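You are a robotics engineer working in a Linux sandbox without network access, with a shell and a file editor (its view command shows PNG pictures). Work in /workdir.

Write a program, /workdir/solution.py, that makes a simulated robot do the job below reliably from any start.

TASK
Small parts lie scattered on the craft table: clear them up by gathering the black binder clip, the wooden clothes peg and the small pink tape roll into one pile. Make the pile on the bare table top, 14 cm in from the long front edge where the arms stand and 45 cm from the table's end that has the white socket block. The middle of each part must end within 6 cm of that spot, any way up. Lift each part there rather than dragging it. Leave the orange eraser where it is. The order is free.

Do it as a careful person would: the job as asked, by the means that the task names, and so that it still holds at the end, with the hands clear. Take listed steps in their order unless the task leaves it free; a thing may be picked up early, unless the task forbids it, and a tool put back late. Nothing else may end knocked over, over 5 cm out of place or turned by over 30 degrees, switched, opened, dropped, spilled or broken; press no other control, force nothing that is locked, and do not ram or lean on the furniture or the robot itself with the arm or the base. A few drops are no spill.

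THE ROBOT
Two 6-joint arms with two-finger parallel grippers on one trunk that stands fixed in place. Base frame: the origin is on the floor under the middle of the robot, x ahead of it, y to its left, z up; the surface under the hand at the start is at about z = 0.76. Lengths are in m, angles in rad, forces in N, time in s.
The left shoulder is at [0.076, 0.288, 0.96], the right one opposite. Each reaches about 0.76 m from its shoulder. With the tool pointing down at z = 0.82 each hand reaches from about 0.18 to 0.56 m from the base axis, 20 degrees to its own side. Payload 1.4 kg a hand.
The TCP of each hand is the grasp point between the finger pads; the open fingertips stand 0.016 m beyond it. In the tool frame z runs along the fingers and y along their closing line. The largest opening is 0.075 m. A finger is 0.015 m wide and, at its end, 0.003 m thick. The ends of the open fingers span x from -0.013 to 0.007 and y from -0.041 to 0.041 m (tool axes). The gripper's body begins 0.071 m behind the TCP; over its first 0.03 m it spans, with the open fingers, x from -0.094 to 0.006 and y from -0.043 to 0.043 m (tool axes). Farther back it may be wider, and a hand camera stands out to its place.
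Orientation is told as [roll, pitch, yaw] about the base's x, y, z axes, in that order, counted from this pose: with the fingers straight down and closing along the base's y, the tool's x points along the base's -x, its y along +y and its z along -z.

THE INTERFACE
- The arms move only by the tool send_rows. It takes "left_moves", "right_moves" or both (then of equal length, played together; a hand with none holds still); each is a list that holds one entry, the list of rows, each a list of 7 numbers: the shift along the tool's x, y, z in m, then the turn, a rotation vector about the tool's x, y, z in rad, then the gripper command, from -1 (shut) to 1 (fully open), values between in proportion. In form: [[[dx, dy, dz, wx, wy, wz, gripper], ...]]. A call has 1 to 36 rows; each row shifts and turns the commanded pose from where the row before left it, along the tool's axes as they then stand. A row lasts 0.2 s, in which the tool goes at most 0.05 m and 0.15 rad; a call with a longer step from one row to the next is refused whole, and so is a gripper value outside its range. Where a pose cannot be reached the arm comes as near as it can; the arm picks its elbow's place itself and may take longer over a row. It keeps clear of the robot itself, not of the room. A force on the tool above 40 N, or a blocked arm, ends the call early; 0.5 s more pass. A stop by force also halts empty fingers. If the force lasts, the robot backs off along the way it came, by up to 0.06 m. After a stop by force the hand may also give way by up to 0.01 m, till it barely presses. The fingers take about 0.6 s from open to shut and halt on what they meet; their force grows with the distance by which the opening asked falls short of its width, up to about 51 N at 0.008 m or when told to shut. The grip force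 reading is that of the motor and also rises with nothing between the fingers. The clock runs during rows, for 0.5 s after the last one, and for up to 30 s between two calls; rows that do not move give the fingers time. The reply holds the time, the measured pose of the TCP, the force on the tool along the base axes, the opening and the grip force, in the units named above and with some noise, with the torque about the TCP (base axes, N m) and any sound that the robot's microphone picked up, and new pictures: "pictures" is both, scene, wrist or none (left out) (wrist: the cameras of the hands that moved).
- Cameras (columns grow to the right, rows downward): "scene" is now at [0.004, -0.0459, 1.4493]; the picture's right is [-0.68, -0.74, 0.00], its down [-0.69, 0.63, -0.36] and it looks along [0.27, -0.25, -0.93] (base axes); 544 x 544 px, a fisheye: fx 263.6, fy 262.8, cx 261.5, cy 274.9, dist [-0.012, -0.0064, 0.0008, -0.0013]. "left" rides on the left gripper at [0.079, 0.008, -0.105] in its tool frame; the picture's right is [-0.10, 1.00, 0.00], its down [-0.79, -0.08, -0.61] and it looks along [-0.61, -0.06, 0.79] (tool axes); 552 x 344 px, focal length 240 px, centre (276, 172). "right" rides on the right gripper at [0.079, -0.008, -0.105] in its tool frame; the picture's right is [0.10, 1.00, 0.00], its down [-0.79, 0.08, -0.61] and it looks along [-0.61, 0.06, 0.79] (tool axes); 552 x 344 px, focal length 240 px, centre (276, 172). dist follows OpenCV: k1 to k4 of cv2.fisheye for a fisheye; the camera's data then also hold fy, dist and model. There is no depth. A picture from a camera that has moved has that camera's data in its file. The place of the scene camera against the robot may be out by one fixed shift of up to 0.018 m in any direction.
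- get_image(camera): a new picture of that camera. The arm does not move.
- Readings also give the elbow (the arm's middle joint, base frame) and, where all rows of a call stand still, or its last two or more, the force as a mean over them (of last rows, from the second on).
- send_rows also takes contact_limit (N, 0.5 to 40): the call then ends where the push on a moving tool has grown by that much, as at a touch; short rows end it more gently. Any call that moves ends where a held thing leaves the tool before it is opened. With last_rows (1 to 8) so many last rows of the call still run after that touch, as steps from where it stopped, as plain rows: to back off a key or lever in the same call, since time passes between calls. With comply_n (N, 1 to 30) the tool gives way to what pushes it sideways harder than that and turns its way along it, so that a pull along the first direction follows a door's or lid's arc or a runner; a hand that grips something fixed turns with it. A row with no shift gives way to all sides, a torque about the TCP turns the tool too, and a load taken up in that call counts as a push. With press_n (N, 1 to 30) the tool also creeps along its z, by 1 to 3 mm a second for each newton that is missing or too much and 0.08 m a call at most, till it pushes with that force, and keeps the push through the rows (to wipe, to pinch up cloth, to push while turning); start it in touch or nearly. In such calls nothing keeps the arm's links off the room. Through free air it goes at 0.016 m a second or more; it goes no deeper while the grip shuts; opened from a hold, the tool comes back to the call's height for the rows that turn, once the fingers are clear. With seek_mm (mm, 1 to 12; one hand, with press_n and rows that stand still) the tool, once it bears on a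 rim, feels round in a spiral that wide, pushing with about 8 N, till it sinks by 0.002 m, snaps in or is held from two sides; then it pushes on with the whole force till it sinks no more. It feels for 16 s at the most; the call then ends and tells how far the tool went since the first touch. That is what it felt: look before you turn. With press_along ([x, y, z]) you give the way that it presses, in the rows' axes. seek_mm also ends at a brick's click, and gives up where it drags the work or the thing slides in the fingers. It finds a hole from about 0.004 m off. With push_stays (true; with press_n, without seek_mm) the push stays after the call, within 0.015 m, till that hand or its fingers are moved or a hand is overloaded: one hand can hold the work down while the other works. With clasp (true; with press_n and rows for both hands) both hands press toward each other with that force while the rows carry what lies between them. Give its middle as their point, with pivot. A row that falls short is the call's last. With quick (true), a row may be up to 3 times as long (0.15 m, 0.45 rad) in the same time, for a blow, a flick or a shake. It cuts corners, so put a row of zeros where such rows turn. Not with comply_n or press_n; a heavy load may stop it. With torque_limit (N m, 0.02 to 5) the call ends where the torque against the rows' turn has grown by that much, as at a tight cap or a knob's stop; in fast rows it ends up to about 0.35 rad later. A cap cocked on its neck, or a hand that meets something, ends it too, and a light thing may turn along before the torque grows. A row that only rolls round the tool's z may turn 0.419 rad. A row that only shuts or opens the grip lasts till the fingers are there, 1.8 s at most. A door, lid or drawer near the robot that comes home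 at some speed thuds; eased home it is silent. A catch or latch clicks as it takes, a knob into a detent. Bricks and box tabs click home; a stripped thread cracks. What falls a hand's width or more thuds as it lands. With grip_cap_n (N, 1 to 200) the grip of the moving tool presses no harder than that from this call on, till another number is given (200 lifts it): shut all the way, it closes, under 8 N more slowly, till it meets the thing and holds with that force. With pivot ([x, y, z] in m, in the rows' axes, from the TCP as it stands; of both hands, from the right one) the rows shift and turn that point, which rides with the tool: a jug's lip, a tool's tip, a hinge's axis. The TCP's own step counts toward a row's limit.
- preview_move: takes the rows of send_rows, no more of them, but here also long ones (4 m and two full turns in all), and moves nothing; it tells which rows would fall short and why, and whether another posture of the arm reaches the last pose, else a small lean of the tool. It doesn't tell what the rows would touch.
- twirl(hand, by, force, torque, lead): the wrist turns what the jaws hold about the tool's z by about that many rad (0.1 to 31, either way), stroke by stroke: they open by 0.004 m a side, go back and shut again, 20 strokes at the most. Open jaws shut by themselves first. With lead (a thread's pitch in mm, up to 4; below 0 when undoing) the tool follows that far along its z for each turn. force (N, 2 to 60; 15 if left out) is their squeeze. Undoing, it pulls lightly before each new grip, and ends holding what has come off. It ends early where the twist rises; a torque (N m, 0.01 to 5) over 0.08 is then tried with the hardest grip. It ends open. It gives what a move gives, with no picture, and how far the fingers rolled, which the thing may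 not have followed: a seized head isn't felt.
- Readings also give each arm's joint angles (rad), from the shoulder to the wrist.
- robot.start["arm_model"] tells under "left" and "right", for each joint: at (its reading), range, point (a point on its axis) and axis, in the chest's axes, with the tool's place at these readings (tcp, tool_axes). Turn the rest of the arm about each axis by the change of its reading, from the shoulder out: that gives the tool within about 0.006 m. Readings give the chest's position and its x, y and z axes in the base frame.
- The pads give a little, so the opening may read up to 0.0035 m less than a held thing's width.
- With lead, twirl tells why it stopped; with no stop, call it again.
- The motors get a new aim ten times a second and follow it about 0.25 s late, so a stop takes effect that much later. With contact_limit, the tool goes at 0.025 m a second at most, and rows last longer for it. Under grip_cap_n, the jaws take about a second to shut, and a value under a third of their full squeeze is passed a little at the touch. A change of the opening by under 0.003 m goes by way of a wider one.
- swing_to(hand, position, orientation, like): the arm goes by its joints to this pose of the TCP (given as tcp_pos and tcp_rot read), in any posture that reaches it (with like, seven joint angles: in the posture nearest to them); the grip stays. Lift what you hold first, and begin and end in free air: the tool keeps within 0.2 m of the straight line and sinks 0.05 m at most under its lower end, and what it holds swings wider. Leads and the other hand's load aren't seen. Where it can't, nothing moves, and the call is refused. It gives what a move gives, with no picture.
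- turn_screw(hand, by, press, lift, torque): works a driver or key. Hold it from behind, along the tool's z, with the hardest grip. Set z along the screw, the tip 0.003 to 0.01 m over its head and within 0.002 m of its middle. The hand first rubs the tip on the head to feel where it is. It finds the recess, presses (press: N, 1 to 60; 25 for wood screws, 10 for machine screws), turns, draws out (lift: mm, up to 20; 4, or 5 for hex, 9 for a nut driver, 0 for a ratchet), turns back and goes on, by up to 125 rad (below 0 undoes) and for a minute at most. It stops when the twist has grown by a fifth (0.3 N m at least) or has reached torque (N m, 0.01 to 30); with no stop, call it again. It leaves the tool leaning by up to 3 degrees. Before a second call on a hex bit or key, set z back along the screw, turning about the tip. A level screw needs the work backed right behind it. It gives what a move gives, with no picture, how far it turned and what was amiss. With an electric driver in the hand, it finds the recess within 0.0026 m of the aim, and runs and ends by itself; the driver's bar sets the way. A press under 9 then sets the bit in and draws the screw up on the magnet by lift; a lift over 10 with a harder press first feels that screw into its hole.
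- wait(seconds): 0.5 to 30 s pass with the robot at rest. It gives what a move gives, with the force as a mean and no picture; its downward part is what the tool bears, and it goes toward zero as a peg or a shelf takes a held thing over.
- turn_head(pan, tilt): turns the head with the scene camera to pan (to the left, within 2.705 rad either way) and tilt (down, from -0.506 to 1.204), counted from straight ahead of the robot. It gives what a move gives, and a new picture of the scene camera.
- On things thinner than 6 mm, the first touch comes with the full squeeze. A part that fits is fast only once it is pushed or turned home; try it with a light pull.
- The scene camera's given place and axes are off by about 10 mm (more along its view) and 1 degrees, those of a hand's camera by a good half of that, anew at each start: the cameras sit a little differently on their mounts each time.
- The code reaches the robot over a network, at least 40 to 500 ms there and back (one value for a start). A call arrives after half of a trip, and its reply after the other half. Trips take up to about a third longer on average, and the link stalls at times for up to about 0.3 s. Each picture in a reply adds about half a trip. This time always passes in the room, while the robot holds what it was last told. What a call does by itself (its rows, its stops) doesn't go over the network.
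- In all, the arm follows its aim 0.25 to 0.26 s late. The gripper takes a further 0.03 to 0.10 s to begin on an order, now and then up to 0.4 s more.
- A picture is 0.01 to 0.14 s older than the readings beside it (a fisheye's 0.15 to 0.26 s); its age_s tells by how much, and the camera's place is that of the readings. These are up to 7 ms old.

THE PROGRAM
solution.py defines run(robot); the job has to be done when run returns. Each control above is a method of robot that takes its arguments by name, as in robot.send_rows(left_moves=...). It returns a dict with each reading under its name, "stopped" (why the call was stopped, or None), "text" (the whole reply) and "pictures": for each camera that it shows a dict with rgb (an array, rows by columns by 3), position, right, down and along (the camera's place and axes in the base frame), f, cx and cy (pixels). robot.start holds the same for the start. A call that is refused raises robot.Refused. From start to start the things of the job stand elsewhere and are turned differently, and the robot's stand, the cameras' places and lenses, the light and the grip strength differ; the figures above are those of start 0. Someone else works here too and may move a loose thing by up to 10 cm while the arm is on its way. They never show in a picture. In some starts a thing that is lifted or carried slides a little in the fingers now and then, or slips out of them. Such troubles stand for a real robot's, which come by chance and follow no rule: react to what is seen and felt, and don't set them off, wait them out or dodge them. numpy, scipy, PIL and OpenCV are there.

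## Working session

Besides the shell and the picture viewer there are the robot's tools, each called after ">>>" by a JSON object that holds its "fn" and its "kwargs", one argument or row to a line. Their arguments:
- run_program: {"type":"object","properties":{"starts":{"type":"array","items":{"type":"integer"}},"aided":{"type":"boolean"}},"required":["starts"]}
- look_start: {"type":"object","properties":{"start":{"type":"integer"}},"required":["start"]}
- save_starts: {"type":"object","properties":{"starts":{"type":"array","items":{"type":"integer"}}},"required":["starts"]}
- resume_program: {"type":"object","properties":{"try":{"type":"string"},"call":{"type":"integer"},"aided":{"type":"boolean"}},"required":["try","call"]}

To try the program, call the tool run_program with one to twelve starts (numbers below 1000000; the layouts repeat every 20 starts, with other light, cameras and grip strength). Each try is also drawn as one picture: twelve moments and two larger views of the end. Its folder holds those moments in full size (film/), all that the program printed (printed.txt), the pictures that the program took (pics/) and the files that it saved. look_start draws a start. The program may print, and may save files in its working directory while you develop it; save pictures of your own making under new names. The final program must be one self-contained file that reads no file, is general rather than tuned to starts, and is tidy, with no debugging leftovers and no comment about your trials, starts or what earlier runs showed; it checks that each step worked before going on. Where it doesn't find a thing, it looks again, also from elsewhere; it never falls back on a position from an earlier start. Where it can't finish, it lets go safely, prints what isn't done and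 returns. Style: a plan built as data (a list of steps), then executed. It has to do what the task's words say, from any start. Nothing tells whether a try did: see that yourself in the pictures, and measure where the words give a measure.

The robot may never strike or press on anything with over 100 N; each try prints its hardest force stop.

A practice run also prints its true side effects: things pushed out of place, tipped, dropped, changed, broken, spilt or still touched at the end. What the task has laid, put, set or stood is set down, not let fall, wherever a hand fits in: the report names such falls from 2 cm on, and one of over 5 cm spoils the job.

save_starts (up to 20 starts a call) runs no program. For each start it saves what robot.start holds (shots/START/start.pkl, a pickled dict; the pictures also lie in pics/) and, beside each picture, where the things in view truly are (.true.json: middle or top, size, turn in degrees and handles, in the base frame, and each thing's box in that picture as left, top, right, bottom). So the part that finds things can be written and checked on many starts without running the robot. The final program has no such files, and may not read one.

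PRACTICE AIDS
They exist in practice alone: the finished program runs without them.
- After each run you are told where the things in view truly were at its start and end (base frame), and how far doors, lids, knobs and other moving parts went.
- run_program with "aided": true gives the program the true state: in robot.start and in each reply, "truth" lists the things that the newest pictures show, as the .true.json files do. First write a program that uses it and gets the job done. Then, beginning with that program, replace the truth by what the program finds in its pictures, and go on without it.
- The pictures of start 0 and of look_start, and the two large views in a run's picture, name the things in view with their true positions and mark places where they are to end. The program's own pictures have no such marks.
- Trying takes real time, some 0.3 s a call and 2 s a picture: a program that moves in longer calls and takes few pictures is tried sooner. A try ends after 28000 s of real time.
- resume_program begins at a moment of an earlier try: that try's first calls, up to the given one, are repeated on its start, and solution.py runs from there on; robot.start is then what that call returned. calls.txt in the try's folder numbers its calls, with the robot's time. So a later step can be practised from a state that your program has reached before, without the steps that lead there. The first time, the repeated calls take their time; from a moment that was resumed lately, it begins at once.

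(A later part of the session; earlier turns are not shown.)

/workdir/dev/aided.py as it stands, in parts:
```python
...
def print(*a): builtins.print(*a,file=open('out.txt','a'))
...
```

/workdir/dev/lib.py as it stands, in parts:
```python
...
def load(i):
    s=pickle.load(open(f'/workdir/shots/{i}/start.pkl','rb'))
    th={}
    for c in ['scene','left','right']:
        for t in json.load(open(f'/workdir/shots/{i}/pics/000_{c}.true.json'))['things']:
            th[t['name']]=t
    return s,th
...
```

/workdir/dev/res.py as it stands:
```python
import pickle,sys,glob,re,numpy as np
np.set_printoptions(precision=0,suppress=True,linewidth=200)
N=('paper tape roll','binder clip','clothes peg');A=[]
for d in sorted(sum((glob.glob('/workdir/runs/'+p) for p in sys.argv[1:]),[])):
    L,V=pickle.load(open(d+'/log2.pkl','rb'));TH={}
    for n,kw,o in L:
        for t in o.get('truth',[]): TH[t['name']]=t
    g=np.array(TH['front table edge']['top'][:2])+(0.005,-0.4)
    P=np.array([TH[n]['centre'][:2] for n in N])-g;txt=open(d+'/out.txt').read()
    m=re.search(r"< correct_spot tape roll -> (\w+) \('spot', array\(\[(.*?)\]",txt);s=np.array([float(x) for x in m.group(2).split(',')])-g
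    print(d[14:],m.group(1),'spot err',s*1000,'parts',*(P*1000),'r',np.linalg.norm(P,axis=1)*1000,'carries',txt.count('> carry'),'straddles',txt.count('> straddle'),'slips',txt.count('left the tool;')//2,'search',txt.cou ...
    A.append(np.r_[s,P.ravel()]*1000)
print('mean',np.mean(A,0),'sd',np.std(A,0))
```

>>> {"fn": "run_program", "kwargs": {
  "starts": [48,53,54,55,56,57,58,59,60,61,62,63],
  "aided": true
}}

```text
start 48: the program ran to its end; ended at 199 s after 119 calls; force stops 0; side effects: none; picture: runs/011_start48/film.png
truly, at the start (base frame, m): paper tape roll middle [0.465, -0.1, 0.767], turned -102.0 degrees; front table edge top [0.465, 0.4, 0.76], turned -90.0 degrees; binder clip middle [0.393, -0.287, 0.768], turned 97.0 degrees; clothes peg middle [0.374, 0.144, 0.764], turned 167.0 degrees; eraser middle [0.545, 0.14, 0.765], turned -90.0 degrees; brush cap middle [0.65, 0.093, 0.768], turned 10.0 degrees
truly, at the end (base frame, m): paper tape roll middle [0.495, -0.001, 0.767], turned -133.0 degrees; front table edge top [0.465, 0.4, 0.76], turned -90.0 degrees; binder clip middle [0.435, -0.013, 0.768], turned 90.0 degrees; clothes peg middle [0.456, 0.039, 0.764], turned -179.0 degrees; eraser middle [0.545, 0.14, 0.765], turned -90.0 degrees
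truly, parts that move: small spray bottle trigger turns from 0 (shut) to 20 (open) degrees: -0 at the start, -0 to -0 on the way, -0 at the end
done: calibrate the hand cameras
done: find the table
done: measure the spot for the pile
done: begin the pile with the tape roll
done: check the spot from the head
done: have the tape roll in the pile
done: have the binder clip in the pile
done: have the clothes peg in the pile
done: check the pile from close by
done: confirm the pile from the head
done: take the hands clear
cpu 20 robot time 199.2 calls 119 views 30 goal [0.47 0.  ]

start 53: the program ran to its end; ended at 288 s after 139 calls; force stops 0; side effects: none; picture: runs/011_start53/film.png
truly, at the start (base frame, m): paper tape roll middle [0.544, -0.203, 0.767], turned 144.0 degrees; front table edge top [0.465, 0.4, 0.76], turned -90.0 degrees; binder clip middle [0.451, -0.29, 0.768], turned 74.0 degrees; clothes peg middle [0.437, 0.113, 0.764], turned 141.0 degrees; eraser middle [0.545, 0.14, 0.765], turned -90.0 degrees; sponge middle [0.66, -0.17, 0.776]; paint rag middle [0.665, -0.335, 0.762], its own corners [[0.595, -0.273, 0.76], [0.594, -0.28, 0.762], [0.598, -0.279, 0.764], [0.602, -0.275, 0.765]], 27% lying open; brush cap middle [0.65, 0.093, 0.768], turned 10.0 degrees; mixing saucer middle [0.675, -0.04, 0.768], turned -90.0 degrees
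truly, at the end (base frame, m): paper tape roll middle [0.505, -0.01, 0.767], turned 106.0 degrees; front table edge top [0.465, 0.4, 0.76], turned -90.0 degrees; binder clip middle [0.451, -0.011, 0.768], turned 89.0 degrees; clothes peg middle [0.479, 0.035, 0.764], turned -178.0 degrees; eraser middle [0.545, 0.14, 0.765], turned -90.0 degrees
truly, parts that move: small spray bottle trigger turns from 0 (shut) to 20 (open) degrees: -0 at the start, -0 to -0 on the way, -0 at the end; heat tool switch slides from 0 (shut) to 12 (open) mm: 0 at the start, 0 to 0 on the way, 0 at the end
done: calibrate the hand cameras
done: find the table
done: measure the spot for the pile
done: begin the pile with the tape roll
done: check the spot from the head
done: have the tape roll in the pile
done: have the binder clip in the pile
done: have the clothes peg in the pile
done: check the pile from close by
done: confirm the pile from the head
done: take the hands clear
cpu 21 robot time 286.6 calls 139 views 35 goal [0.47 0.  ]

start 54: the program ran to its end; ended at 221 s after 125 calls; force stops 0; side effects: none; picture: runs/011_start54/film.png
truly, at the start (base frame, m): paper tape roll middle [0.522, -0.084, 0.767], turned -136.0 degrees; front table edge top [0.415, 0.35, 0.76], turned -90.0 degrees; binder clip middle [0.339, -0.207, 0.768], turned -96.0 degrees; clothes peg middle [0.435, 0.209, 0.764], turned -61.0 degrees; eraser middle [0.495, 0.09, 0.765], turned -90.0 degrees; brush cap middle [0.6, 0.043, 0.768], turned 10.0 degrees; mixing saucer middle [0.625, -0.09, 0.768], turned -90.0 degrees; sponge middle [0.61, -0.22, 0.776]; water brush middle [0.662, 0.272, 0.769], turned -89.0 degrees
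truly, at the end (base frame, m): paper tape roll middle [0.446, -0.076, 0.767], turned 172.0 degrees; front table edge top [0.415, 0.35, 0.76], turned -90.0 degrees; binder clip middle [0.385, -0.078, 0.768], turned -86.0 degrees; clothes peg middle [0.411, -0.036, 0.764], turned 1.0 degrees; paint rag middle [0.615, -0.385, 0.762], its own corners [[0.545, -0.323, 0.76], [0.544, -0.33, 0.762], [0.548, -0.329, 0.764], [0.552, -0.325, 0.765]], 27% lying open; sponge middle [0.61, -0.22, 0.776]
truly, parts that move: small spray bottle trigger turns from 0 (shut) to 20 (open) degrees: -0 at the start, -0 to -0 on the way, -0 at the end; heat tool switch slides from 0 (shut) to 12 (open) mm: 0 at the start, 0 to 0 on the way, 0 at the end
done: calibrate the hand cameras
done: find the table
done: measure the spot for the pile
done: begin the pile with the tape roll
done: check the spot from the head
done: have the tape roll in the pile
done: have the binder clip in the pile
done: have the clothes peg in the pile
done: check the pile from close by
done: confirm the pile from the head
done: take the hands clear
cpu 24 robot time 221.1 calls 125 views 33 goal [ 0.42 -0.05]

start 55: the program ran to its end; ended at 210 s after 113 calls; force stops 0; side effects: none; picture: runs/011_start55/film.png
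truly, at the start (base frame, m): paper tape roll middle [0.521, -0.093, 0.767], turned -62.0 degrees; front table edge top [0.465, 0.4, 0.76], turned -90.0 degrees; binder clip middle [0.481, -0.175, 0.768], turned -130.0 degrees; clothes peg middle [0.438, 0.283, 0.764], turned -171.0 degrees; eraser middle [0.545, 0.14, 0.765], turned -90.0 degrees; brush cap middle [0.65, 0.093, 0.768], turned 10.0 degrees; sponge middle [0.66, -0.17, 0.776]; mixing saucer middle [0.675, -0.04, 0.768], turned -90.0 degrees; water brush middle [0.712, 0.322, 0.769], turned -89.0 degrees
truly, at the end (base frame, m): paper tape roll middle [0.506, -0.019, 0.767], turned -100.0 degrees; front table edge top [0.465, 0.4, 0.76], turned -90.0 degrees; binder clip middle [0.436, -0.014, 0.768], turned -94.0 degrees; clothes peg middle [0.474, 0.028, 0.764], turned 179.0 degrees; eraser middle [0.545, 0.14, 0.765], turned -90.0 degrees
truly, parts that move: small spray bottle trigger turns from 0 (shut) to 20 (open) degrees: -0 at the start, -0 to -0 on the way, -0 at the end; heat tool switch slides from 0 (shut) to 12 (open) mm: 0 at the start, 0 to 0 on the way, 0 at the end
done: calibrate the hand cameras
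done: find the table
done: measure the spot for the pile
done: begin the pile with the tape roll
done: check the spot from the head
done: have the tape roll in the pile
done: have the binder clip in the pile
done: have the clothes peg in the pile
done: check the pile from close by
done: confirm the pile from the head
done: take the hands clear
cpu 19 robot time 209.3 calls 113 views 31 goal [0.47 0.  ]

start 56: the program ran to its end; ended at 180 s after 98 calls; force stops 0; side effects: none; picture: runs/011_start56/film.png
truly, at the start (base frame, m): paper tape roll middle [0.496, -0.174, 0.767], turned 4.0 degrees; front table edge top [0.465, 0.35, 0.76], turned -90.0 degrees; binder clip middle [0.403, -0.26, 0.768], turned -144.0 degrees; clothes peg middle [0.455, 0.191, 0.764], turned 70.0 degrees; eraser middle [0.545, 0.09, 0.765], turned -90.0 degrees; brush cap middle [0.65, 0.043, 0.768], turned 10.0 degrees; mixing saucer middle [0.675, -0.09, 0.768], turned -90.0 degrees
truly, at the end (base frame, m): paper tape roll middle [0.499, -0.058, 0.767], turned -26.0 degrees; front table edge top [0.465, 0.35, 0.76], turned -90.0 degrees; binder clip middle [0.434, -0.071, 0.768], turned -89.0 degrees; clothes peg middle [0.462, -0.02, 0.764], turned -2.0 degrees; paint rag middle [0.665, -0.385, 0.762], its own corners [[0.595, -0.323, 0.76], [0.594, -0.33, 0.762], [0.598, -0.329, 0.764], [0.602, -0.325, 0.765]], 27% lying open
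truly, parts that move: small spray bottle trigger turns from 0 (shut) to 20 (open) degrees: -0 at the start, -0 to -0 on the way, -0 at the end
done: calibrate the hand cameras
done: find the table
done: measure the spot for the pile
done: begin the pile with the tape roll
done: check the spot from the head
done: have the tape roll in the pile
done: have the binder clip in the pile
done: have the clothes peg in the pile
done: check the pile from close by
done: confirm the pile from the head
done: take the hands clear
cpu 19 robot time 179.9 calls 98 views 25 goal [ 0.47 -0.05]

start 57: the program ran to its end; ended at 198 s after 116 calls; force stops 0; side effects: none; picture: runs/011_start57/film.png
truly, at the start (base frame, m): paper tape roll middle [0.483, -0.098, 0.767], turned -84.0 degrees; front table edge top [0.415, 0.4, 0.76], turned -90.0 degrees; binder clip middle [0.417, -0.189, 0.768], turned -48.0 degrees; clothes peg middle [0.378, 0.124, 0.764], turned 111.0 degrees; eraser middle [0.495, 0.14, 0.765], turned -90.0 degrees; brush cap middle [0.6, 0.093, 0.768], turned 10.0 degrees; mixing saucer middle [0.625, -0.04, 0.768], turned -90.0 degrees; sponge middle [0.61, -0.17, 0.776]; water brush middle [0.662, 0.322, 0.769], turned -89.0 degrees; paint rag middle [0.615, -0.335, 0.762], its own corners [[0.545, -0.273, 0.76], [0.544, -0.28, 0.762], [0.548, -0.279, 0.764], [0.552, -0.275, 0.765]], 27% lying open
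truly, at the end (base frame, m): paper tape roll middle [0.448, -0.012, 0.767], turned -146.0 degrees; front table edge top [0.415, 0.4, 0.76], turned -90.0 degrees; binder clip middle [0.39, -0.013, 0.768], turned -93.0 degrees; clothes peg middle [0.424, 0.027, 0.764], turned -180.0 degrees; paint rag middle [0.615, -0.335, 0.762], its own corners [[0.545, -0.273, 0.76], [0.544, -0.28, 0.762], [0.548, -0.279, 0.764], [0.552, -0.275, 0.765]], 27% lying open; eraser middle [0.495, 0.14, 0.765], turned -90.0 degrees
truly, parts that move: small spray bottle trigger turns from 0 (shut) to 20 (open) degrees: -0 at the start, -0 to -0 on the way, -0 at the end; heat tool switch slides from 0 (shut) to 12 (open) mm: 0 at the start, 0 to 0 on the way, 0 at the end
done: calibrate the hand cameras
done: find the table
done: measure the spot for the pile
done: begin the pile with the tape roll
done: check the spot from the head
done: have the tape roll in the pile
done: have the binder clip in the pile
done: have the clothes peg in the pile
done: check the pile from close by
done: confirm the pile from the head
done: take the hands clear
cpu 21 robot time 198.3 calls 116 views 30 goal [0.42 0.  ]

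start 58: the program ran to its end; ended at 206 s after 96 calls; force stops 0; side effects: none; picture: runs/011_start58/film.png
truly, at the start (base frame, m): paper tape roll middle [0.528, -0.095, 0.767], turned -168.0 degrees; front table edge top [0.415, 0.35, 0.76], turned -90.0 degrees; binder clip middle [0.357, -0.198, 0.768], turned -68.0 degrees; clothes peg middle [0.471, 0.192, 0.764], turned -48.0 degrees; sponge middle [0.61, -0.22, 0.776]; eraser middle [0.495, 0.09, 0.765], turned -90.0 degrees; mixing saucer middle [0.625, -0.09, 0.768], turned -90.0 degrees; paint rag middle [0.615, -0.385, 0.762], its own corners [[0.545, -0.323, 0.76], [0.544, -0.33, 0.762], [0.548, -0.329, 0.764], [0.552, -0.325, 0.765]], 27% lying open; brush cap middle [0.6, 0.043, 0.768], turned 10.0 degrees
truly, at the end (base frame, m): paper tape roll middle [0.448, -0.072, 0.767], turned 170.0 degrees; front table edge top [0.415, 0.35, 0.76], turned -90.0 degrees; binder clip middle [0.39, -0.068, 0.768], turned -91.0 degrees; clothes peg middle [0.41, -0.023, 0.764], turned 0.0 degrees; paint rag middle [0.615, -0.385, 0.762], its own corners [[0.545, -0.323, 0.76], [0.544, -0.33, 0.762], [0.548, -0.329, 0.764], [0.552, -0.325, 0.765]], 27% lying open; sponge middle [0.61, -0.22, 0.776]
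truly, parts that move: small spray bottle trigger turns from 0 (shut) to 20 (open) degrees: -0 at the start, -0 to -0 on the way, -0 at the end; heat tool switch slides from 0 (shut) to 12 (open) mm: 0 at the start, 0 to 0 on the way, 0 at the end
done: calibrate the hand cameras
done: find the table
done: measure the spot for the pile
done: begin the pile with the tape roll
done: check the spot from the head
done: have the tape roll in the pile
done: have the binder clip in the pile
done: have the clothes peg in the pile
done: check the pile from close by
done: confirm the pile from the head
done: take the hands clear
cpu 16 robot time 204.5 calls 96 views 25 goal [ 0.42 -0.05]

start 59: the program ran to its end; ended at 188 s after 99 calls; force stops 0; side effects: none; picture: runs/011_start59/film.png
truly, at the start (base frame, m): paper tape roll middle [0.507, -0.122, 0.767], turned -29.0 degrees; front table edge top [0.415, 0.4, 0.76], turned -90.0 degrees; binder clip middle [0.409, -0.298, 0.768], turned 170.0 degrees; clothes peg middle [0.286, 0.091, 0.764], turned 87.0 degrees; eraser middle [0.495, 0.14, 0.765], turned -90.0 degrees; brush cap middle [0.6, 0.093, 0.768], turned 10.0 degrees; sponge middle [0.61, -0.17, 0.776]; paint rag middle [0.615, -0.335, 0.762], its own corners [[0.545, -0.273, 0.76], [0.544, -0.28, 0.762], [0.548, -0.279, 0.764], [0.552, -0.275, 0.765]], 27% lying open; mixing saucer middle [0.625, -0.04, 0.768], turned -90.0 degrees
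truly, at the end (base frame, m): paper tape roll middle [0.449, -0.013, 0.767], turned -52.0 degrees; front table edge top [0.415, 0.4, 0.76], turned -90.0 degrees; binder clip middle [0.39, -0.009, 0.768], turned 88.0 degrees; clothes peg middle [0.417, 0.038, 0.764], turned -180.0 degrees; paint rag middle [0.615, -0.335, 0.762], its own corners [[0.545, -0.273, 0.76], [0.544, -0.28, 0.762], [0.548, -0.279, 0.764], [0.552, -0.275, 0.765]], 27% lying open; eraser middle [0.495, 0.14, 0.765], turned -90.0 degrees
truly, parts that move: small spray bottle trigger turns from 0 (shut) to 20 (open) degrees: -0 at the start, -0 to -0 on the way, -0 at the end
done: calibrate the hand cameras
done: find the table
done: measure the spot for the pile
done: begin the pile with the tape roll
done: check the spot from the head
done: have the tape roll in the pile
done: have the binder clip in the pile
done: have the clothes peg in the pile
done: check the pile from close by
done: confirm the pile from the head
done: take the hands clear
cpu 17 robot time 187.7 calls 99 views 26 goal [0.42 0.  ]

start 60: the program ran to its end; ended at 228 s after 132 calls; force stops 0; side effects: none; picture: runs/011_start60/film.png
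truly, at the start (base frame, m): paper tape roll middle [0.439, -0.155, 0.767], turned -101.0 degrees; front table edge top [0.415, 0.35, 0.76], turned -90.0 degrees; binder clip middle [0.333, -0.282, 0.768], turned -146.0 degrees; clothes peg middle [0.304, 0.168, 0.764], turned 46.0 degrees; eraser middle [0.495, 0.09, 0.765], turned -90.0 degrees; sponge middle [0.61, -0.22, 0.776]; brush cap middle [0.6, 0.043, 0.768], turned 10.0 degrees; mixing saucer middle [0.625, -0.09, 0.768], turned -90.0 degrees; paint rag middle [0.615, -0.385, 0.762], its own corners [[0.545, -0.323, 0.76], [0.544, -0.33, 0.762], [0.548, -0.329, 0.764], [0.552, -0.325, 0.765]], 27% lying open
truly, at the end (base frame, m): paper tape roll middle [0.455, -0.057, 0.767], turned 178.0 degrees; front table edge top [0.415, 0.35, 0.76], turned -90.0 degrees; binder clip middle [0.396, -0.058, 0.768], turned -90.0 degrees; clothes peg middle [0.429, -0.017, 0.764], turned -4.0 degrees; paint rag middle [0.615, -0.385, 0.762], its own corners [[0.545, -0.323, 0.76], [0.544, -0.33, 0.762], [0.548, -0.329, 0.764], [0.552, -0.325, 0.765]], 27% lying open; sponge middle [0.61, -0.22, 0.776]; eraser middle [0.495, 0.09, 0.765], turned -90.0 degrees
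truly, parts that move: small spray bottle trigger turns from 0 (shut) to 20 (open) degrees: -0 at the start, -0 to -0 on the way, -0 at the end; heat tool switch slides from 0 (shut) to 12 (open) mm: 0 at the start, 0 to 0 on the way, 0 at the end
done: calibrate the hand cameras
done: find the table
done: measure the spot for the pile
done: begin the pile with the tape roll
done: check the spot from the head
done: have the tape roll in the pile
done: have the binder clip in the pile
done: have the clothes peg in the pile
done: check the pile from close by
done: confirm the pile from the head
done: take the hands clear
cpu 23 robot time 228.1 calls 132 views 36 goal [ 0.42 -0.05]

start 61: the program ran to its end; ended at 240 s after 137 calls; force stops 0; side effects: none; picture: runs/011_start61/film.png
truly, at the start (base frame, m): paper tape roll middle [0.621, -0.031, 0.767], turned -108.0 degrees; front table edge top [0.515, 0.4, 0.76], turned -90.0 degrees; binder clip middle [0.536, -0.27, 0.768], turned -137.0 degrees; clothes peg middle [0.455, 0.105, 0.764], turned 54.0 degrees; eraser middle [0.595, 0.14, 0.765], turned -90.0 degrees; sponge middle [0.71, -0.17, 0.776]; brush cap middle [0.7, 0.093, 0.768], turned 10.0 degrees; paint rag middle [0.715, -0.335, 0.762], its own corners [[0.645, -0.273, 0.76], [0.644, -0.28, 0.762], [0.648, -0.279, 0.764], [0.652, -0.275, 0.765]], 27% lying open; mixing saucer middle [0.725, -0.04, 0.768], turned -90.0 degrees
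truly, at the end (base frame, m): paper tape roll middle [0.547, -0.014, 0.767], turned -109.0 degrees; front table edge top [0.515, 0.4, 0.76], turned -90.0 degrees; binder clip middle [0.488, -0.006, 0.768], turned -90.0 degrees; clothes peg middle [0.533, 0.037, 0.764], turned -3.0 degrees
truly, parts that move: small spray bottle trigger turns from 0 (shut) to 20 (open) degrees: -0 at the start, -0 to -0 on the way, -0 at the end; heat tool switch slides from 0 (shut) to 12 (open) mm: 0 at the start, 0 to 0 on the way, 0 at the end
done: calibrate the hand cameras
done: find the table
done: measure the spot for the pile
done: begin the pile with the tape roll
done: check the spot from the head
done: have the tape roll in the pile
done: have the binder clip in the pile
done: have the clothes peg in the pile
done: check the pile from close by
done: confirm the pile from the head
done: take the hands clear
cpu 30 robot time 240.0 calls 137 views 39 goal [0.52 0.  ]

start 62: the program ran to its end; ended at 260 s after 129 calls; force stops 0; side effects: none; picture: runs/011_start62/film.png
truly, at the start (base frame, m): paper tape roll middle [0.514, -0.042, 0.767], turned -4.0 degrees; front table edge top [0.465, 0.45, 0.76], turned -90.0 degrees; binder clip middle [0.466, -0.133, 0.768], turned -74.0 degrees; clothes peg middle [0.341, 0.256, 0.764], turned -102.0 degrees; eraser middle [0.545, 0.19, 0.765], turned -90.0 degrees; brush cap middle [0.65, 0.143, 0.768], turned 10.0 degrees; mixing saucer middle [0.675, 0.01, 0.768], turned -90.0 degrees; paint rag middle [0.665, -0.285, 0.762], its own corners [[0.595, -0.223, 0.76], [0.594, -0.23, 0.762], [0.598, -0.229, 0.764], [0.602, -0.225, 0.765]], 27% lying open
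truly, at the end (base frame, m): paper tape roll middle [0.486, 0.042, 0.767], turned 0.0 degrees; front table edge top [0.465, 0.45, 0.76], turned -90.0 degrees; binder clip middle [0.429, 0.048, 0.768], turned -93.0 degrees; clothes peg middle [0.466, 0.091, 0.764], turned 179.0 degrees; eraser middle [0.545, 0.19, 0.765], turned -90.0 degrees
truly, parts that move: small spray bottle trigger turns from 0 (shut) to 20 (open) degrees: -0 at the start, -0 to -0 on the way, -0 at the end
done: calibrate the hand cameras
done: find the table
done: measure the spot for the pile
done: begin the pile with the tape roll
done: check the spot from the head
done: have the tape roll in the pile
done: have the binder clip in the pile
done: have the clothes peg in the pile
done: check the pile from close by
done: confirm the pile from the head
done: take the hands clear
cpu 23 robot time 259.5 calls 129 views 34 goal [0.47 0.05]

start 63: the program ran to its end; ended at 203 s after 103 calls; force stops 0; side effects: none; picture: runs/011_start63/film.png
truly, at the start (base frame, m): paper tape roll middle [0.487, -0.117, 0.767], turned 10.0 degrees; front table edge top [0.465, 0.4, 0.76], turned -90.0 degrees; binder clip middle [0.392, -0.18, 0.768], turned 54.0 degrees; clothes peg middle [0.35, 0.063, 0.764], turned -117.0 degrees; eraser middle [0.545, 0.14, 0.765], turned -90.0 degrees; brush cap middle [0.65, 0.093, 0.768], turned 10.0 degrees; sponge middle [0.66, -0.17, 0.776]; mixing saucer middle [0.675, -0.04, 0.768], turned -90.0 degrees; paint rag middle [0.665, -0.335, 0.762], its own corners [[0.595, -0.273, 0.76], [0.594, -0.28, 0.762], [0.598, -0.279, 0.764], [0.602, -0.275, 0.765]], 27% lying open
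truly, at the end (base frame, m): paper tape roll middle [0.487, -0.009, 0.767], turned -13.0 degrees; front table edge top [0.465, 0.4, 0.76], turned -90.0 degrees; binder clip middle [0.43, -0.004, 0.768], turned 94.0 degrees; clothes peg middle [0.469, 0.038, 0.764], turned 2.0 degrees; eraser middle [0.545, 0.14, 0.765], turned -90.0 degrees
truly, parts that move: small spray bottle trigger turns from 0 (shut) to 20 (open) degrees: -0 at the start, -0 to -0 on the way, -0 at the end
done: calibrate the hand cameras
done: find the table
done: measure the spot for the pile
done: begin the pile with the tape roll
done: check the spot from the head
done: have the tape roll in the pile
done: have the binder clip in the pile
done: have the clothes peg in the pile
done: check the pile from close by
done: confirm the pile from the head
done: take the hands clear
cpu 22 robot time 202.5 calls 103 views 29 goal [0.47 0.  ]
```

```bash
cd /workdir; python dev/res.py '011_*'; for s in 53 61 60; do echo == $s; grep -E "< (straddle|search|gather|carry)|!!" runs/011_start$s/out.txt | cut -c1-190; done
```

```text
== 53
  50.9 < search tape roll -> True 
  83.1 < straddle tape roll <right [ 0.554 -0.198  0.76 ] [  0. -15.  12.] o0.073> -> <tape roll [-0.002 -0.   ] 0 s0.00> 
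 102.7 < carry <tape roll [-0.002 -0.   ] 0 s0.00> -> None 
 105.9 < gather tape roll -> True 
 141.2 < straddle tape roll <right [ 0.503 -0.016  0.76 ] [  0. -20.  33.] o0.073> -> <tape roll [-0.005 -0.   ] 0 s0.00> 
 160.2 < carry <tape roll [-0.005 -0.   ] 0 s0.00> -> None 
 163.3 < gather tape roll -> True 
 198.2 < straddle binder clip <right [ 0.469 -0.292  0.76 ] [  0. -10. -11.] o0.062> -> <binder clip [-0.001 -0.   ] -180 s0.00> 
 219.8 < carry <binder clip [-0.001 -0.   ] -180 s0.00> -> None 
 222.9 < gather binder clip -> True 
 246.5 < straddle clothes peg <left [0.445 0.1   0.76 ] [  0. -10. -41.] o0.042> -> <clothes peg [-0.004 -0.   ] -180 s0.00> 
 266.1 < carry <clothes peg [-0.004 -0.   ] -180 s0.00> -> None 
 269.5 < gather clothes peg -> True 
== 61
  44.4 < search tape roll -> True 
  84.3 < straddle tape roll <left [0.617 0.023 0.76 ] [  0. -35. -26.] o0.073> -> <tape roll [-0.004  0.   ] 0 s0.00> 
 100.4 < carry <tape roll [-0.004  0.   ] 0 s0.00> -> None 
 102.8 < gather tape roll -> True 
 127.5 < straddle tape roll <right [ 0.57  -0.008  0.76 ] [  0. -25.  30.] o0.073> -> <tape roll [-0.005  0.   ] 0 s0.00> 
 142.6 < carry <tape roll [-0.005  0.   ] 0 s0.00> -> None 
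 144.9 < gather tape roll -> True 
 163.2 < straddle binder clip <right [ 0.529 -0.262  0.76 ] [  0. -20. -49.] o0.062> -> <binder clip [0.001 0.   ] 0 s0.00> 
 179.5 < carry <binder clip [0.001 0.   ] 0 s0.00> -> None 
 181.9 < gather binder clip -> True 
 204.4 < straddle clothes peg <left [0.455 0.1   0.76 ] [  0. -20.  56.] o0.042> -> <clothes peg [-0.001  0.   ] 0 s0.00> 
 220.9 < carry <clothes peg [-0.001  0.   ] 0 s0.00> -> None 
 223.5 < gather clothes peg -> True 
== 60
  43.0 < search tape roll -> True 
  62.4 < straddle tape roll <right [ 0.441 -0.153  0.76 ] [ 0.  0. 21.] o0.073> -> <tape roll [-0.001  0.   ] 0 s0.00> 
  79.0 < carry <tape roll [-0.001  0.   ] 0 s0.00> -> None 
  81.7 < gather tape roll -> True 
  96.0 < straddle tape roll <right [ 0.454 -0.068  0.76 ] [ 0.  0. 31.] o0.073> -> None 
 111.6 < straddle tape roll <right [ 0.37  -0.031  0.76 ] [ 0.  0. 41.] o0.073> -> <tape roll [0. 0.] 0 s0.00> 
 128.9 < carry <tape roll [0. 0.] 0 s0.00> -> None 
 131.6 < gather tape roll -> True 
 149.9 < straddle binder clip <right [ 0.326 -0.271  0.76 ] [  0.   0. -56.] o0.062> -> <binder clip [0.004 0.   ] 0 s0.00> 
 168.0 < carry <binder clip [0.004 0.   ] 0 s0.00> -> None 
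 170.7 < gather binder clip -> True 
 179.1 < search clothes peg -> True 
 193.3 < straddle clothes peg <left [0.309 0.166 0.76 ] [ 0. -5. 49.] o0.042> -> <clothes peg [-0.001  0.   ] 0 s0.00> 
 209.9 < carry <clothes peg [-0.001  0.   ] 0 s0.00> -> None 
 212.6 < gather clothes peg -> True Traceback (most recent call last):
  File "/workdir/dev/res.py", line 11, in <module>
    print(d[14:],m.group(1),'spot err',s*1000,'parts',*(P*1000),'r',np.linalg.norm(P,axis=1)*1000,'carries',txt.count('> carry'),'straddles',txt.count('> straddle'),'slips',txt.count('left the tool;')//2,'search',txt.count('> search'),'checks',txt.count('> check_pile'),'t',L[-1][2]['time'])
                                                                                                                                                                                                                                                                                  ~~~~~~~~^^^^^^^^
KeyError: 'time'
```

```bash
cd /workdir; sed -i "s/L\[-1\]\[2\]\['time'\]/max(o.get('time',0) for _,_,o in L)/" dev/res.py; python dev/res.py '011_*'
cat > dev/t19.py <<'E'
# forces, set-down heights and lift heights from the logs
import pickle,glob,sys,numpy as np
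np.set_printoptions(precision=0,suppress=True,linewidth=220)
N=('paper tape roll','binder clip','clothes peg');Z0=dict(zip(N,(0.767,0.768,0.764)))
for d in sorted(sum((glob.glob('/workdir/runs/'+p) for p in sys.argv[1:]),[])):
    L,V=pickle.load(open(d+'/log2.pkl','rb'));F=[];H=[];E=[]
    for n,kw,o in L:
        if n!='send_rows': continue
        s='left' if 'left_moves' in kw else 'right';F.append(np.linalg.norm(o[s+'_wrist_force']))
        for t in o.get('truth',[]):
            if t['name'] in N and t['centre'][2]>Z0[t['name']]+0.003: H.append((t['name'][-4:],round((t['centre'][2]-Z0[t['name']])*1000)))
            if t['name']=='eraser': E.append(t['centre'][:2])
    print(d[14:],'max force %.0f'%max(F),'lifted',H,'eraser moved',np.ptp(E,axis=0)*1000)
E
python dev/t19.py '011_*' '009_*'
```

```text
011_start48 True spot err [ 2. -2.] parts [25. -1.] [-35. -13.] [-14.  39.] r [25. 37. 41.] carries 3 straddles 3 slips 0 search 2 checks 1 t 199.2
011_start53 True spot err [ 1. 13.] parts [ 35. -10.] [-19. -11.] [ 9. 35.] r [36. 22. 36.] carries 4 straddles 4 slips 0 search 1 checks 1 t 286.6
011_start54 True spot err [ -3. -13.] parts [ 26. -26.] [-35. -28.] [-9. 14.] r [37. 45. 17.] carries 4 straddles 4 slips 0 search 1 checks 1 t 221.1
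011_start55 True spot err [-1.  1.] parts [ 36. -19.] [-34. -14.] [ 4. 28.] r [41. 37. 28.] carries 3 straddles 4 slips 0 search 2 checks 1 t 209.3
011_start56 True spot err [-2. -6.] parts [29. -8.] [-36. -21.] [-8. 30.] r [30. 42. 31.] carries 3 straddles 3 slips 0 search 1 checks 1 t 179.9
011_start57 True spot err [ 3. 17.] parts [ 28. -12.] [-30. -13.] [ 4. 27.] r [30. 33. 27.] carries 4 straddles 4 slips 0 search 1 checks 1 t 198.3
011_start58 True spot err [-7.  3.] parts [ 28. -22.] [-30. -18.] [-10.  27.] r [36. 35. 29.] carries 3 straddles 3 slips 0 search 1 checks 1 t 204.5
011_start59 True spot err [-4.  3.] parts [ 29. -13.] [-30.  -9.] [-3. 38.] r [32. 31. 38.] carries 3 straddles 3 slips 0 search 2 checks 1 t 187.7
011_start60 True spot err [ 5. 13.] parts [35. -7.] [-24.  -8.] [ 9. 33.] r [36. 25. 34.] carries 4 straddles 5 slips 0 search 2 checks 1 t 228.1
011_start61 True spot err [ 2. 10.] parts [ 27. -14.] [-32.  -6.] [13. 37.] r [30. 33. 39.] carries 4 straddles 4 slips 0 search 1 checks 1 t 240.0
011_start62 True spot err [-8. -3.] parts [16. -8.] [-41.  -2.] [-4. 41.] r [18. 41. 41.] carries 4 straddles 5 slips 0 search 1 checks 1 t 259.5
011_start63 True spot err [-9.  2.] parts [17. -9.] [-40.  -4.] [-1. 38.] r [19. 40. 38.] carries 3 straddles 3 slips 0 search 1 checks 1 t 202.5
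mean [ -2.   3.  28. -12. -32. -12.  -1.  32.] sd [4. 8. 6. 7. 6. 7. 8. 7.]
009_start21 max force 16 lifted [('roll', 24), ('roll', 30), ('roll', 31), ('roll', 42), ('roll', 20), ('roll', 31), ('roll', 31), ('roll', 40), ('clip', 26), ('clip', 41), ('clip', 41), ('clip', 41), (' peg', 29), (' peg', 41), (' peg', 41), (' peg', 42)] eraser moved [0. 0.]
009_start27 max force 9 lifted [('roll', 26), ('roll', 36), ('roll', 36), ('roll', 40), ('roll', 5), ('clip', 28), ('clip', 39), ('clip', 39), ('clip', 39), (' peg', 28), (' peg', 40), (' peg', 40), (' peg', 39), (' peg', 4)] eraser moved [0. 0.]
009_start31 max force 13 lifted [('roll', 23), ('roll', 31), ('roll', 31), ('roll', 38), ('roll', 26), ('roll', 32), ('roll', 32), ('roll', 40), ('clip', 29), ('clip', 38), ('clip', 38), ('clip', 37), (' peg', 33), (' peg', 39), (' peg', 39), (' peg', 38)] eraser moved [0. 0.]
009_start33 max force 10 lifted [('roll', 27), ('roll', 32), ('roll', 32), ('roll', 41), ('roll', 25), ('roll', 33), ('roll', 33), ('roll', 42), ('clip', 30), ('clip', 39), ('clip', 39), ('clip', 36), (' peg', 31), (' peg', 42), (' peg', 42), (' peg', 42)] eraser moved [0. 0.]
009_start34 max force 10 lifted [('roll', 27), ('roll', 34), ('roll', 34), ('roll', 42), ('clip', 34), ('clip', 40), ('clip', 40), ('clip', 36), (' peg', 32), (' peg', 40), (' peg', 40), (' peg', 39)] eraser moved [0. 0.]
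009_start35 max force 14 lifted [('roll', 26), ('roll', 31), ('roll', 31), ('roll', 41), ('roll', 25), ('roll', 30), ('roll', 30), ('roll', 40), ('clip', 27), ('clip', 38), ('clip', 38), ('clip', 39), (' peg', 31), (' peg', 40), (' peg', 40), (' peg', 40)] eraser moved [0. 0.]
009_start36 max force 13 lifted [('roll', 32), ('roll', 32), ('roll', 32), ('roll', 44), ('roll', 19), ('roll', 28), ('roll', 28), ('roll', 40), ('clip', 33), ('clip', 23), ('clip', 23), ('clip', 15), (' peg', 30), (' peg', 40), (' peg', 40), (' peg', 40)] eraser moved [0. 0.]
009_start37 max force 15 lifted [('roll', 28), ('roll', 28), ('roll', 28), ('roll', 36), ('roll', 27), ('roll', 32), ('roll', 32), ('roll', 41), ('clip', 30), ('clip', 38), ('clip', 38), ('clip', 37), (' peg', 31), (' peg', 39), (' peg', 39), (' peg', 40)] eraser moved [0. 0.]
009_start38 max force 11 lifted [('roll', 28), ('roll', 32), ('roll', 32), ('roll', 40), ('clip', 32), ('clip', 39), ('clip', 39), ('clip', 39), (' peg', 31), (' peg', 38), (' peg', 38), (' peg', 39)] eraser moved [0. 0.]
009_start39 max force 12 lifted [('roll', 28), ('roll', 32), ('roll', 33), ('roll', 41), ('roll', 26), ('roll', 32), ('roll', 32), ('roll', 38), ('clip', 32), ('clip', 37), ('clip', 37), ('clip', 36), (' peg', 33), (' peg', 40), (' peg', 40), (' peg', 41)] eraser moved [0. 0.]
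009_start40 max force 15 lifted [('roll', 27), ('roll', 32), ('roll', 32), ('roll', 41), ('roll', 29), ('roll', 34), ('roll', 34), ('roll', 42), ('clip', 34), ('clip', 42), ('clip', 42), ('clip', 41), (' peg', 33), (' peg', 40), (' peg', 40), (' peg', 40)] eraser moved [0. 0.]
009_start41 max force 15 lifted [('roll', 22), ('roll', 29), ('roll', 29), ('roll', 39), ('roll', 29), ('roll', 30), ('roll', 30), ('roll', 41), ('clip', 27), ('clip', 41), ('clip', 41), ('clip', 40), (' peg', 30), (' peg', 41), (' peg', 41), (' peg', 42)] eraser moved [0. 0.]
011_start48 max force 12 lifted [('roll', 30), ('roll', 40), ('roll', 40), ('roll', 40), ('roll', 5), ('clip', 30), ('clip', 47), ('clip', 38), ('clip', 28), (' peg', 30), (' peg', 40), (' peg', 40), (' peg', 40)] eraser moved [0. 0.]
011_start53 max force 15 lifted [('roll', 24), ('roll', 29), ('roll', 29), ('roll', 38), ('roll', 26), ('roll', 30), ('roll', 30), ('roll', 39), ('clip', 30), ('clip', 37), ('clip', 37), ('clip', 33), (' peg', 30), (' peg', 42), (' peg', 42), (' peg', 43)] eraser moved [0. 0.]
011_start54 max force 10 lifted [('roll', 27), ('roll', 35), ('roll', 35), ('roll', 40), ('roll', 29), ('roll', 33), ('roll', 33), ('roll', 42), ('clip', 31), ('clip', 37), ('clip', 37), ('clip', 30), (' peg', 31), (' peg', 41), (' peg', 41), (' peg', 40)] eraser moved [0. 0.]
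011_start55 max force 11 lifted [('roll', 26), ('roll', 32), ('roll', 32), ('roll', 41), ('clip', 29), ('clip', 40), ('clip', 40), ('clip', 39), (' peg', 31), (' peg', 41), (' peg', 41), (' peg', 41)] eraser moved [0. 0.]
011_start56 max force 11 lifted [('roll', 30), ('roll', 31), ('roll', 31), ('roll', 47), ('roll', 4), ('clip', 32), ('clip', 39), ('clip', 39), ('clip', 30), (' peg', 30), (' peg', 41), (' peg', 41), (' peg', 39)] eraser moved [0. 0.]
011_start57 max force 13 lifted [('roll', 27), ('roll', 30), ('roll', 30), ('roll', 40), ('roll', 26), ('roll', 30), ('roll', 30), ('roll', 38), ('clip', 29), ('clip', 40), ('clip', 39), ('clip', 39), (' peg', 31), (' peg', 39), (' peg', 39), (' peg', 40)] eraser moved [0. 0.]
011_start58 max force 11 lifted [('roll', 22), ('roll', 29), ('roll', 29), ('roll', 37), ('clip', 31), ('clip', 39), ('clip', 39), ('clip', 38), (' peg', 30), (' peg', 41), (' peg', 41), (' peg', 41)] eraser moved [0. 0.]
011_start59 max force 11 lifted [('roll', 26), ('roll', 31), ('roll', 31), ('roll', 39), ('clip', 31), ('clip', 36), ('clip', 36), ('clip', 36), (' peg', 33), (' peg', 40), (' peg', 40), (' peg', 40)] eraser moved [0. 0.]
011_start60 max force 10 lifted [('roll', 30), ('roll', 31), ('roll', 31), ('roll', 38), ('roll', 28), ('roll', 35), ('roll', 35), ('roll', 42), ('clip', 35), ('clip', 39), ('clip', 39), ('clip', 40), (' peg', 35), (' peg', 42), (' peg', 42), (' peg', 41)] eraser moved [0. 0.]
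011_start61 max force 16 lifted [('roll', 22), ('roll', 30), ('roll', 30), ('roll', 43), ('roll', 24), ('roll', 29), ('roll', 29), ('roll', 42), ('clip', 27), ('clip', 39), ('clip', 39), ('clip', 38), (' peg', 28), (' peg', 42), (' peg', 42), (' peg', 42)] eraser moved [0. 0.]
011_start62 max force 12 lifted [('roll', 25), ('roll', 29), ('roll', 29), ('roll', 41), ('roll', 26), ('roll', 28), ('roll', 28), ('roll', 39), ('clip', 14), ('clip', 25), ('clip', 25), ('clip', 24), (' peg', 35), (' peg', 42), (' peg', 42), (' peg', 42)] eraser moved [0. 0.]
011_start63 max force 11 lifted [('roll', 28), ('roll', 32), ('roll', 32), ('roll', 40), ('roll', 4), ('clip', 32), ('clip', 41), ('clip', 40), ('clip', 41), (' peg', 30), (' peg', 39), (' peg', 39), (' peg', 40)] eraser moved [0. 0.]
```

```bash
cd /workdir; for r in 011_start62 009_start36 011_start48; do echo $r; sed -n '/> gather binder clip/,/< gather binder clip/p' runs/$r/out.txt | grep -E "carry|straddle|touch_down|look_at_pile" | cut -c1-150; done; python - <<'E'
import pickle,numpy as np
for r in('011_start62','009_start36','011_start48'):
    L,V=pickle.load(open('/workdir/runs/%s/log2.pkl'%r,'rb'));print(r)
    for n,kw,o in L:
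        if 0.02<o.get('right_grip_width',0)<0.036:
            print(o['time'],o['right_tcp_pos'],o['right_tcp_rot'],o['right_grip_width'],o['right_finger_force'],[{k:v for k,v in t.items() if k in('centre','yaw','size','tilt')} for t in o.get('truth',[]) if t['name']=='binder clip'])
E
```

```text
011_start62
 164.5 > straddle binder clip <right [ 0.453 -0.134  0.76 ] [  0. -10.  19.] o0.062>
 174.8     touch_down -> True ('right', array([ 0.453, -0.135,  0.762]), 'aim', array([ 0.45 , -0.134]), 0.0619)
 176.1 < straddle binder clip <right [ 0.453 -0.134  0.76 ] [  0. -10.  19.] o0.062> -> <binder clip [-0.002 -0.   ] 0 s0.00> 
 176.1 > carry <binder clip [-0.002 -0.   ] 0 s0.00>
 184.8 > look_at_pile
 186.1 < look_at_pile -> .. [-0.005  0.017]
 193.8     touch_down -> True ('right', array([0.406, 0.056, 0.78 ]), 'aim', array([0.408, 0.056]), 0.0308)
 195.3 < carry <binder clip [-0.002 -0.   ] 0 s0.00> -> None 
 196.9 > look_at_pile
 198.1 < look_at_pile -> .. [-0.017  0.022]
009_start36
 124.4 > straddle binder clip <right [ 0.383 -0.328  0.76 ] [  0.   0. -36.] o0.062>
 133.0     touch_down -> True ('right', array([ 0.387, -0.327,  0.76 ]), 'aim', array([ 0.384, -0.324]), 0.0623)
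 134.1 < straddle binder clip <right [ 0.383 -0.328  0.76 ] [  0.   0. -36.] o0.062> -> <binder clip [0.004 0.   ] 0 s0.00> 
 134.1 > carry <binder clip [0.004 0.   ] 0 s0.00>
 142.6 > look_at_pile
 143.6 < look_at_pile -> .. [-0.004 -0.004]
 150.0     touch_down -> True ('right', array([ 0.406, -0.078,  0.773]), 'aim', array([ 0.405, -0.078]), 0.0312)
 151.3 < carry <binder clip [0.004 0.   ] 0 s0.00> -> None 
 152.7 > look_at_pile
 153.8 < look_at_pile -> .. [-0.015 -0.001]
011_start48
 104.1 > straddle binder clip <right [ 0.405 -0.286  0.76 ] [ 0. -5.  8.] o0.062>
 113.8     touch_down -> True ('right', array([ 0.409, -0.285,  0.758]), 'aim', array([ 0.406, -0.286]), 0.0621)
 121.0     touch_down -> True ('right', array([ 0.415, -0.288,  0.758]), 'aim', array([ 0.412, -0.287]), 0.0621)
 122.0 < straddle binder clip <right [ 0.405 -0.286  0.76 ] [ 0. -5.  8.] o0.062> -> <binder clip [-0.004  0.   ] 180 s0.00> 
 122.0 > carry <binder clip [-0.004  0.   ] 180 s0.00>
 130.5 > look_at_pile
 131.5 < look_at_pile -> .. [-0.001 -0.001]
 138.3     touch_down -> True ('right', array([ 0.461, -0.02 ,  0.762]), 'aim', array([ 0.46 , -0.019]), 0.0313)
 139.6 < carry <binder clip [-0.004  0.   ] 180 s0.00> -> None 
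 141.2 > look_at_pile
 142.2 < look_at_pile -> .. [-0.003  0.   ]
011_start62
180.3 [0.4453, -0.1366, 0.7778] [-0.002, -0.173, 0.361] 0.0317 14.7 [{'centre': [0.467, -0.134, 0.768], 'size': [0.032, 0.053, 0.017], 'yaw': -73.0, 'tilt': 0}]
182.7 [0.4432, -0.1374, 0.8078] [-0.003, -0.157, 0.361] 0.0308 16.1 [{'centre': [0.463, -0.135, 0.782], 'size': [0.032, 0.053, 0.017], 'yaw': -73.0, 'tilt': 4}]
184.8 [0.4434, -0.0139, 0.8201] [0.009, -0.18, 0.005] 0.0308 16.0 [{'centre': [0.468, -0.021, 0.793], 'size': [0.032, 0.053, 0.017], 'yaw': -93.0, 'tilt': 2}]
186.1 [0.4434, -0.0139, 0.82] [0.009, -0.18, 0.005] 0.0308 15.9 [{'centre': [0.468, -0.02, 0.793], 'size': [0.032, 0.053, 0.017], 'yaw': -93.0, 'tilt': 2}]
189.2 [0.4033, 0.0558, 0.8196] [0.009, -0.18, 0.005] 0.0308 15.6 [{'centre': [0.429, 0.048, 0.792], 'size': [0.032, 0.053, 0.017], 'yaw': -93.0, 'tilt': 2}]
191.4 [0.4046, 0.0576, 0.7938] [0.012, -0.182, 0.004] 0.0308 15.3 [{'centre': [0.431, 0.049, 0.768], 'size': [0.032, 0.053, 0.017], 'yaw': -93.0, 'tilt': 0}]
192.6 [0.4046, 0.0578, 0.7935] [0.012, -0.183, 0.004] 0.0308 15.8 [{'centre': [0.431, 0.049, 0.768], 'size': [0.032, 0.053, 0.017], 'yaw': -93.0, 'tilt': 0}]
193.8 [0.403, 0.0557, 0.7953] [0.007, -0.176, 0.005] 0.0308 16.1 [{'centre': [0.429, 0.048, 0.768], 'size': [0.032, 0.053, 0.017], 'yaw': -93.0, 'tilt': 1}]
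009_start36
137.6 [0.3866, -0.3273, 0.7764] [-0.002, -0.011, -0.625] 0.032 15.2 [{'centre': [0.401, -0.339, 0.768], 'size': [0.032, 0.053, 0.017], 'yaw': -125.0, 'tilt': 0}]
139.8 [0.3815, -0.3262, 0.8105] [-0.011, 0.007, -0.621] 0.0313 14.8 [{'centre': [0.395, -0.338, 0.801], 'size': [0.032, 0.053, 0.017], 'yaw': -125.0, 'tilt': 2}]
142.6 [0.4416, -0.121, 0.817] [0.0, -0.005, 0.004] 0.0312 14.5 [{'centre': [0.456, -0.116, 0.791], 'size': [0.032, 0.053, 0.017], 'yaw': -90.0, 'tilt': 11}]
143.6 [0.4416, -0.1209, 0.8171] [0.0, -0.005, 0.004] 0.0312 14.2 [{'centre': [0.456, -0.116, 0.791], 'size': [0.032, 0.053, 0.017], 'yaw': -90.0, 'tilt': 11}]
145.9 [0.4054, -0.0804, 0.8101] [-0.007, 0.014, 0.011] 0.0312 14.4 [{'centre': [0.419, -0.074, 0.783], 'size': [0.032, 0.053, 0.017], 'yaw': -89.0, 'tilt': 13}]
148.0 [0.4088, -0.0769, 0.7884] [0.007, -0.009, 0.01] 0.0312 14.7 [{'centre': [0.425, -0.071, 0.768], 'size': [0.032, 0.053, 0.017], 'yaw': -89.0, 'tilt': 0}]
149.0 [0.4087, -0.0769, 0.788] [0.009, -0.01, 0.01] 0.0312 15.1 [{'centre': [0.425, -0.071, 0.768], 'size': [0.032, 0.053, 0.017], 'yaw': -89.0, 'tilt': 0}]
150.0 [0.4063, -0.0783, 0.7889] [0.004, 0.0, 0.01] 0.0312 14.3 [{'centre': [0.422, -0.072, 0.768], 'size': [0.032, 0.053, 0.017], 'yaw': -89.0, 'tilt': 0}]
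011_start48
125.9 [0.4126, -0.2875, 0.7742] [-0.006, -0.094, 0.114] 0.0313 15.5 [{'centre': [0.393, -0.289, 0.768], 'size': [0.032, 0.053, 0.017], 'yaw': 97.0, 'tilt': 0}]
127.5 [0.4067, -0.2877, 0.8058] [-0.003, -0.07, 0.113] 0.0313 15.2 [{'centre': [0.387, -0.289, 0.798], 'size': [0.032, 0.053, 0.017], 'yaw': 97.0, 'tilt': 1}]
130.5 [0.4941, -0.0622, 0.8173] [0.009, -0.096, 0.0] 0.0313 15.5 [{'centre': [0.477, -0.053, 0.815], 'size': [0.032, 0.053, 0.017], 'yaw': 91.0, 'tilt': 5}]
131.5 [0.4926, -0.0631, 0.8153] [0.005, -0.089, 0.0] 0.0313 14.9 [{'centre': [0.467, -0.058, 0.806], 'size': [0.032, 0.053, 0.017], 'yaw': 91.0, 'tilt': 3}]
134.3 [0.4577, -0.0217, 0.8051] [0.0, -0.073, 0.001] 0.0313 15.0 [{'centre': [0.432, -0.015, 0.796], 'size': [0.032, 0.053, 0.017], 'yaw': 91.0, 'tilt': 3}]
136.3 [0.4615, -0.019, 0.7775] [0.016, -0.096, 0.0] 0.0313 15.4 [{'centre': [0.437, -0.012, 0.769], 'size': [0.032, 0.053, 0.017], 'yaw': 91.0, 'tilt': 4}]
137.3 [0.4616, -0.019, 0.7774] [0.016, -0.096, 0.0] 0.0313 14.9 [{'centre': [0.437, -0.012, 0.769], 'size': [0.032, 0.053, 0.017], 'yaw': 91.0, 'tilt': 4}]
138.3 [0.4599, -0.0199, 0.7777] [0.01, -0.089, 0.0] 0.0313 15.4 [{'centre': [0.435, -0.013, 0.769], 'size': [0.032, 0.053, 0.017], 'yaw': 91.0, 'tilt': 4}]
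```

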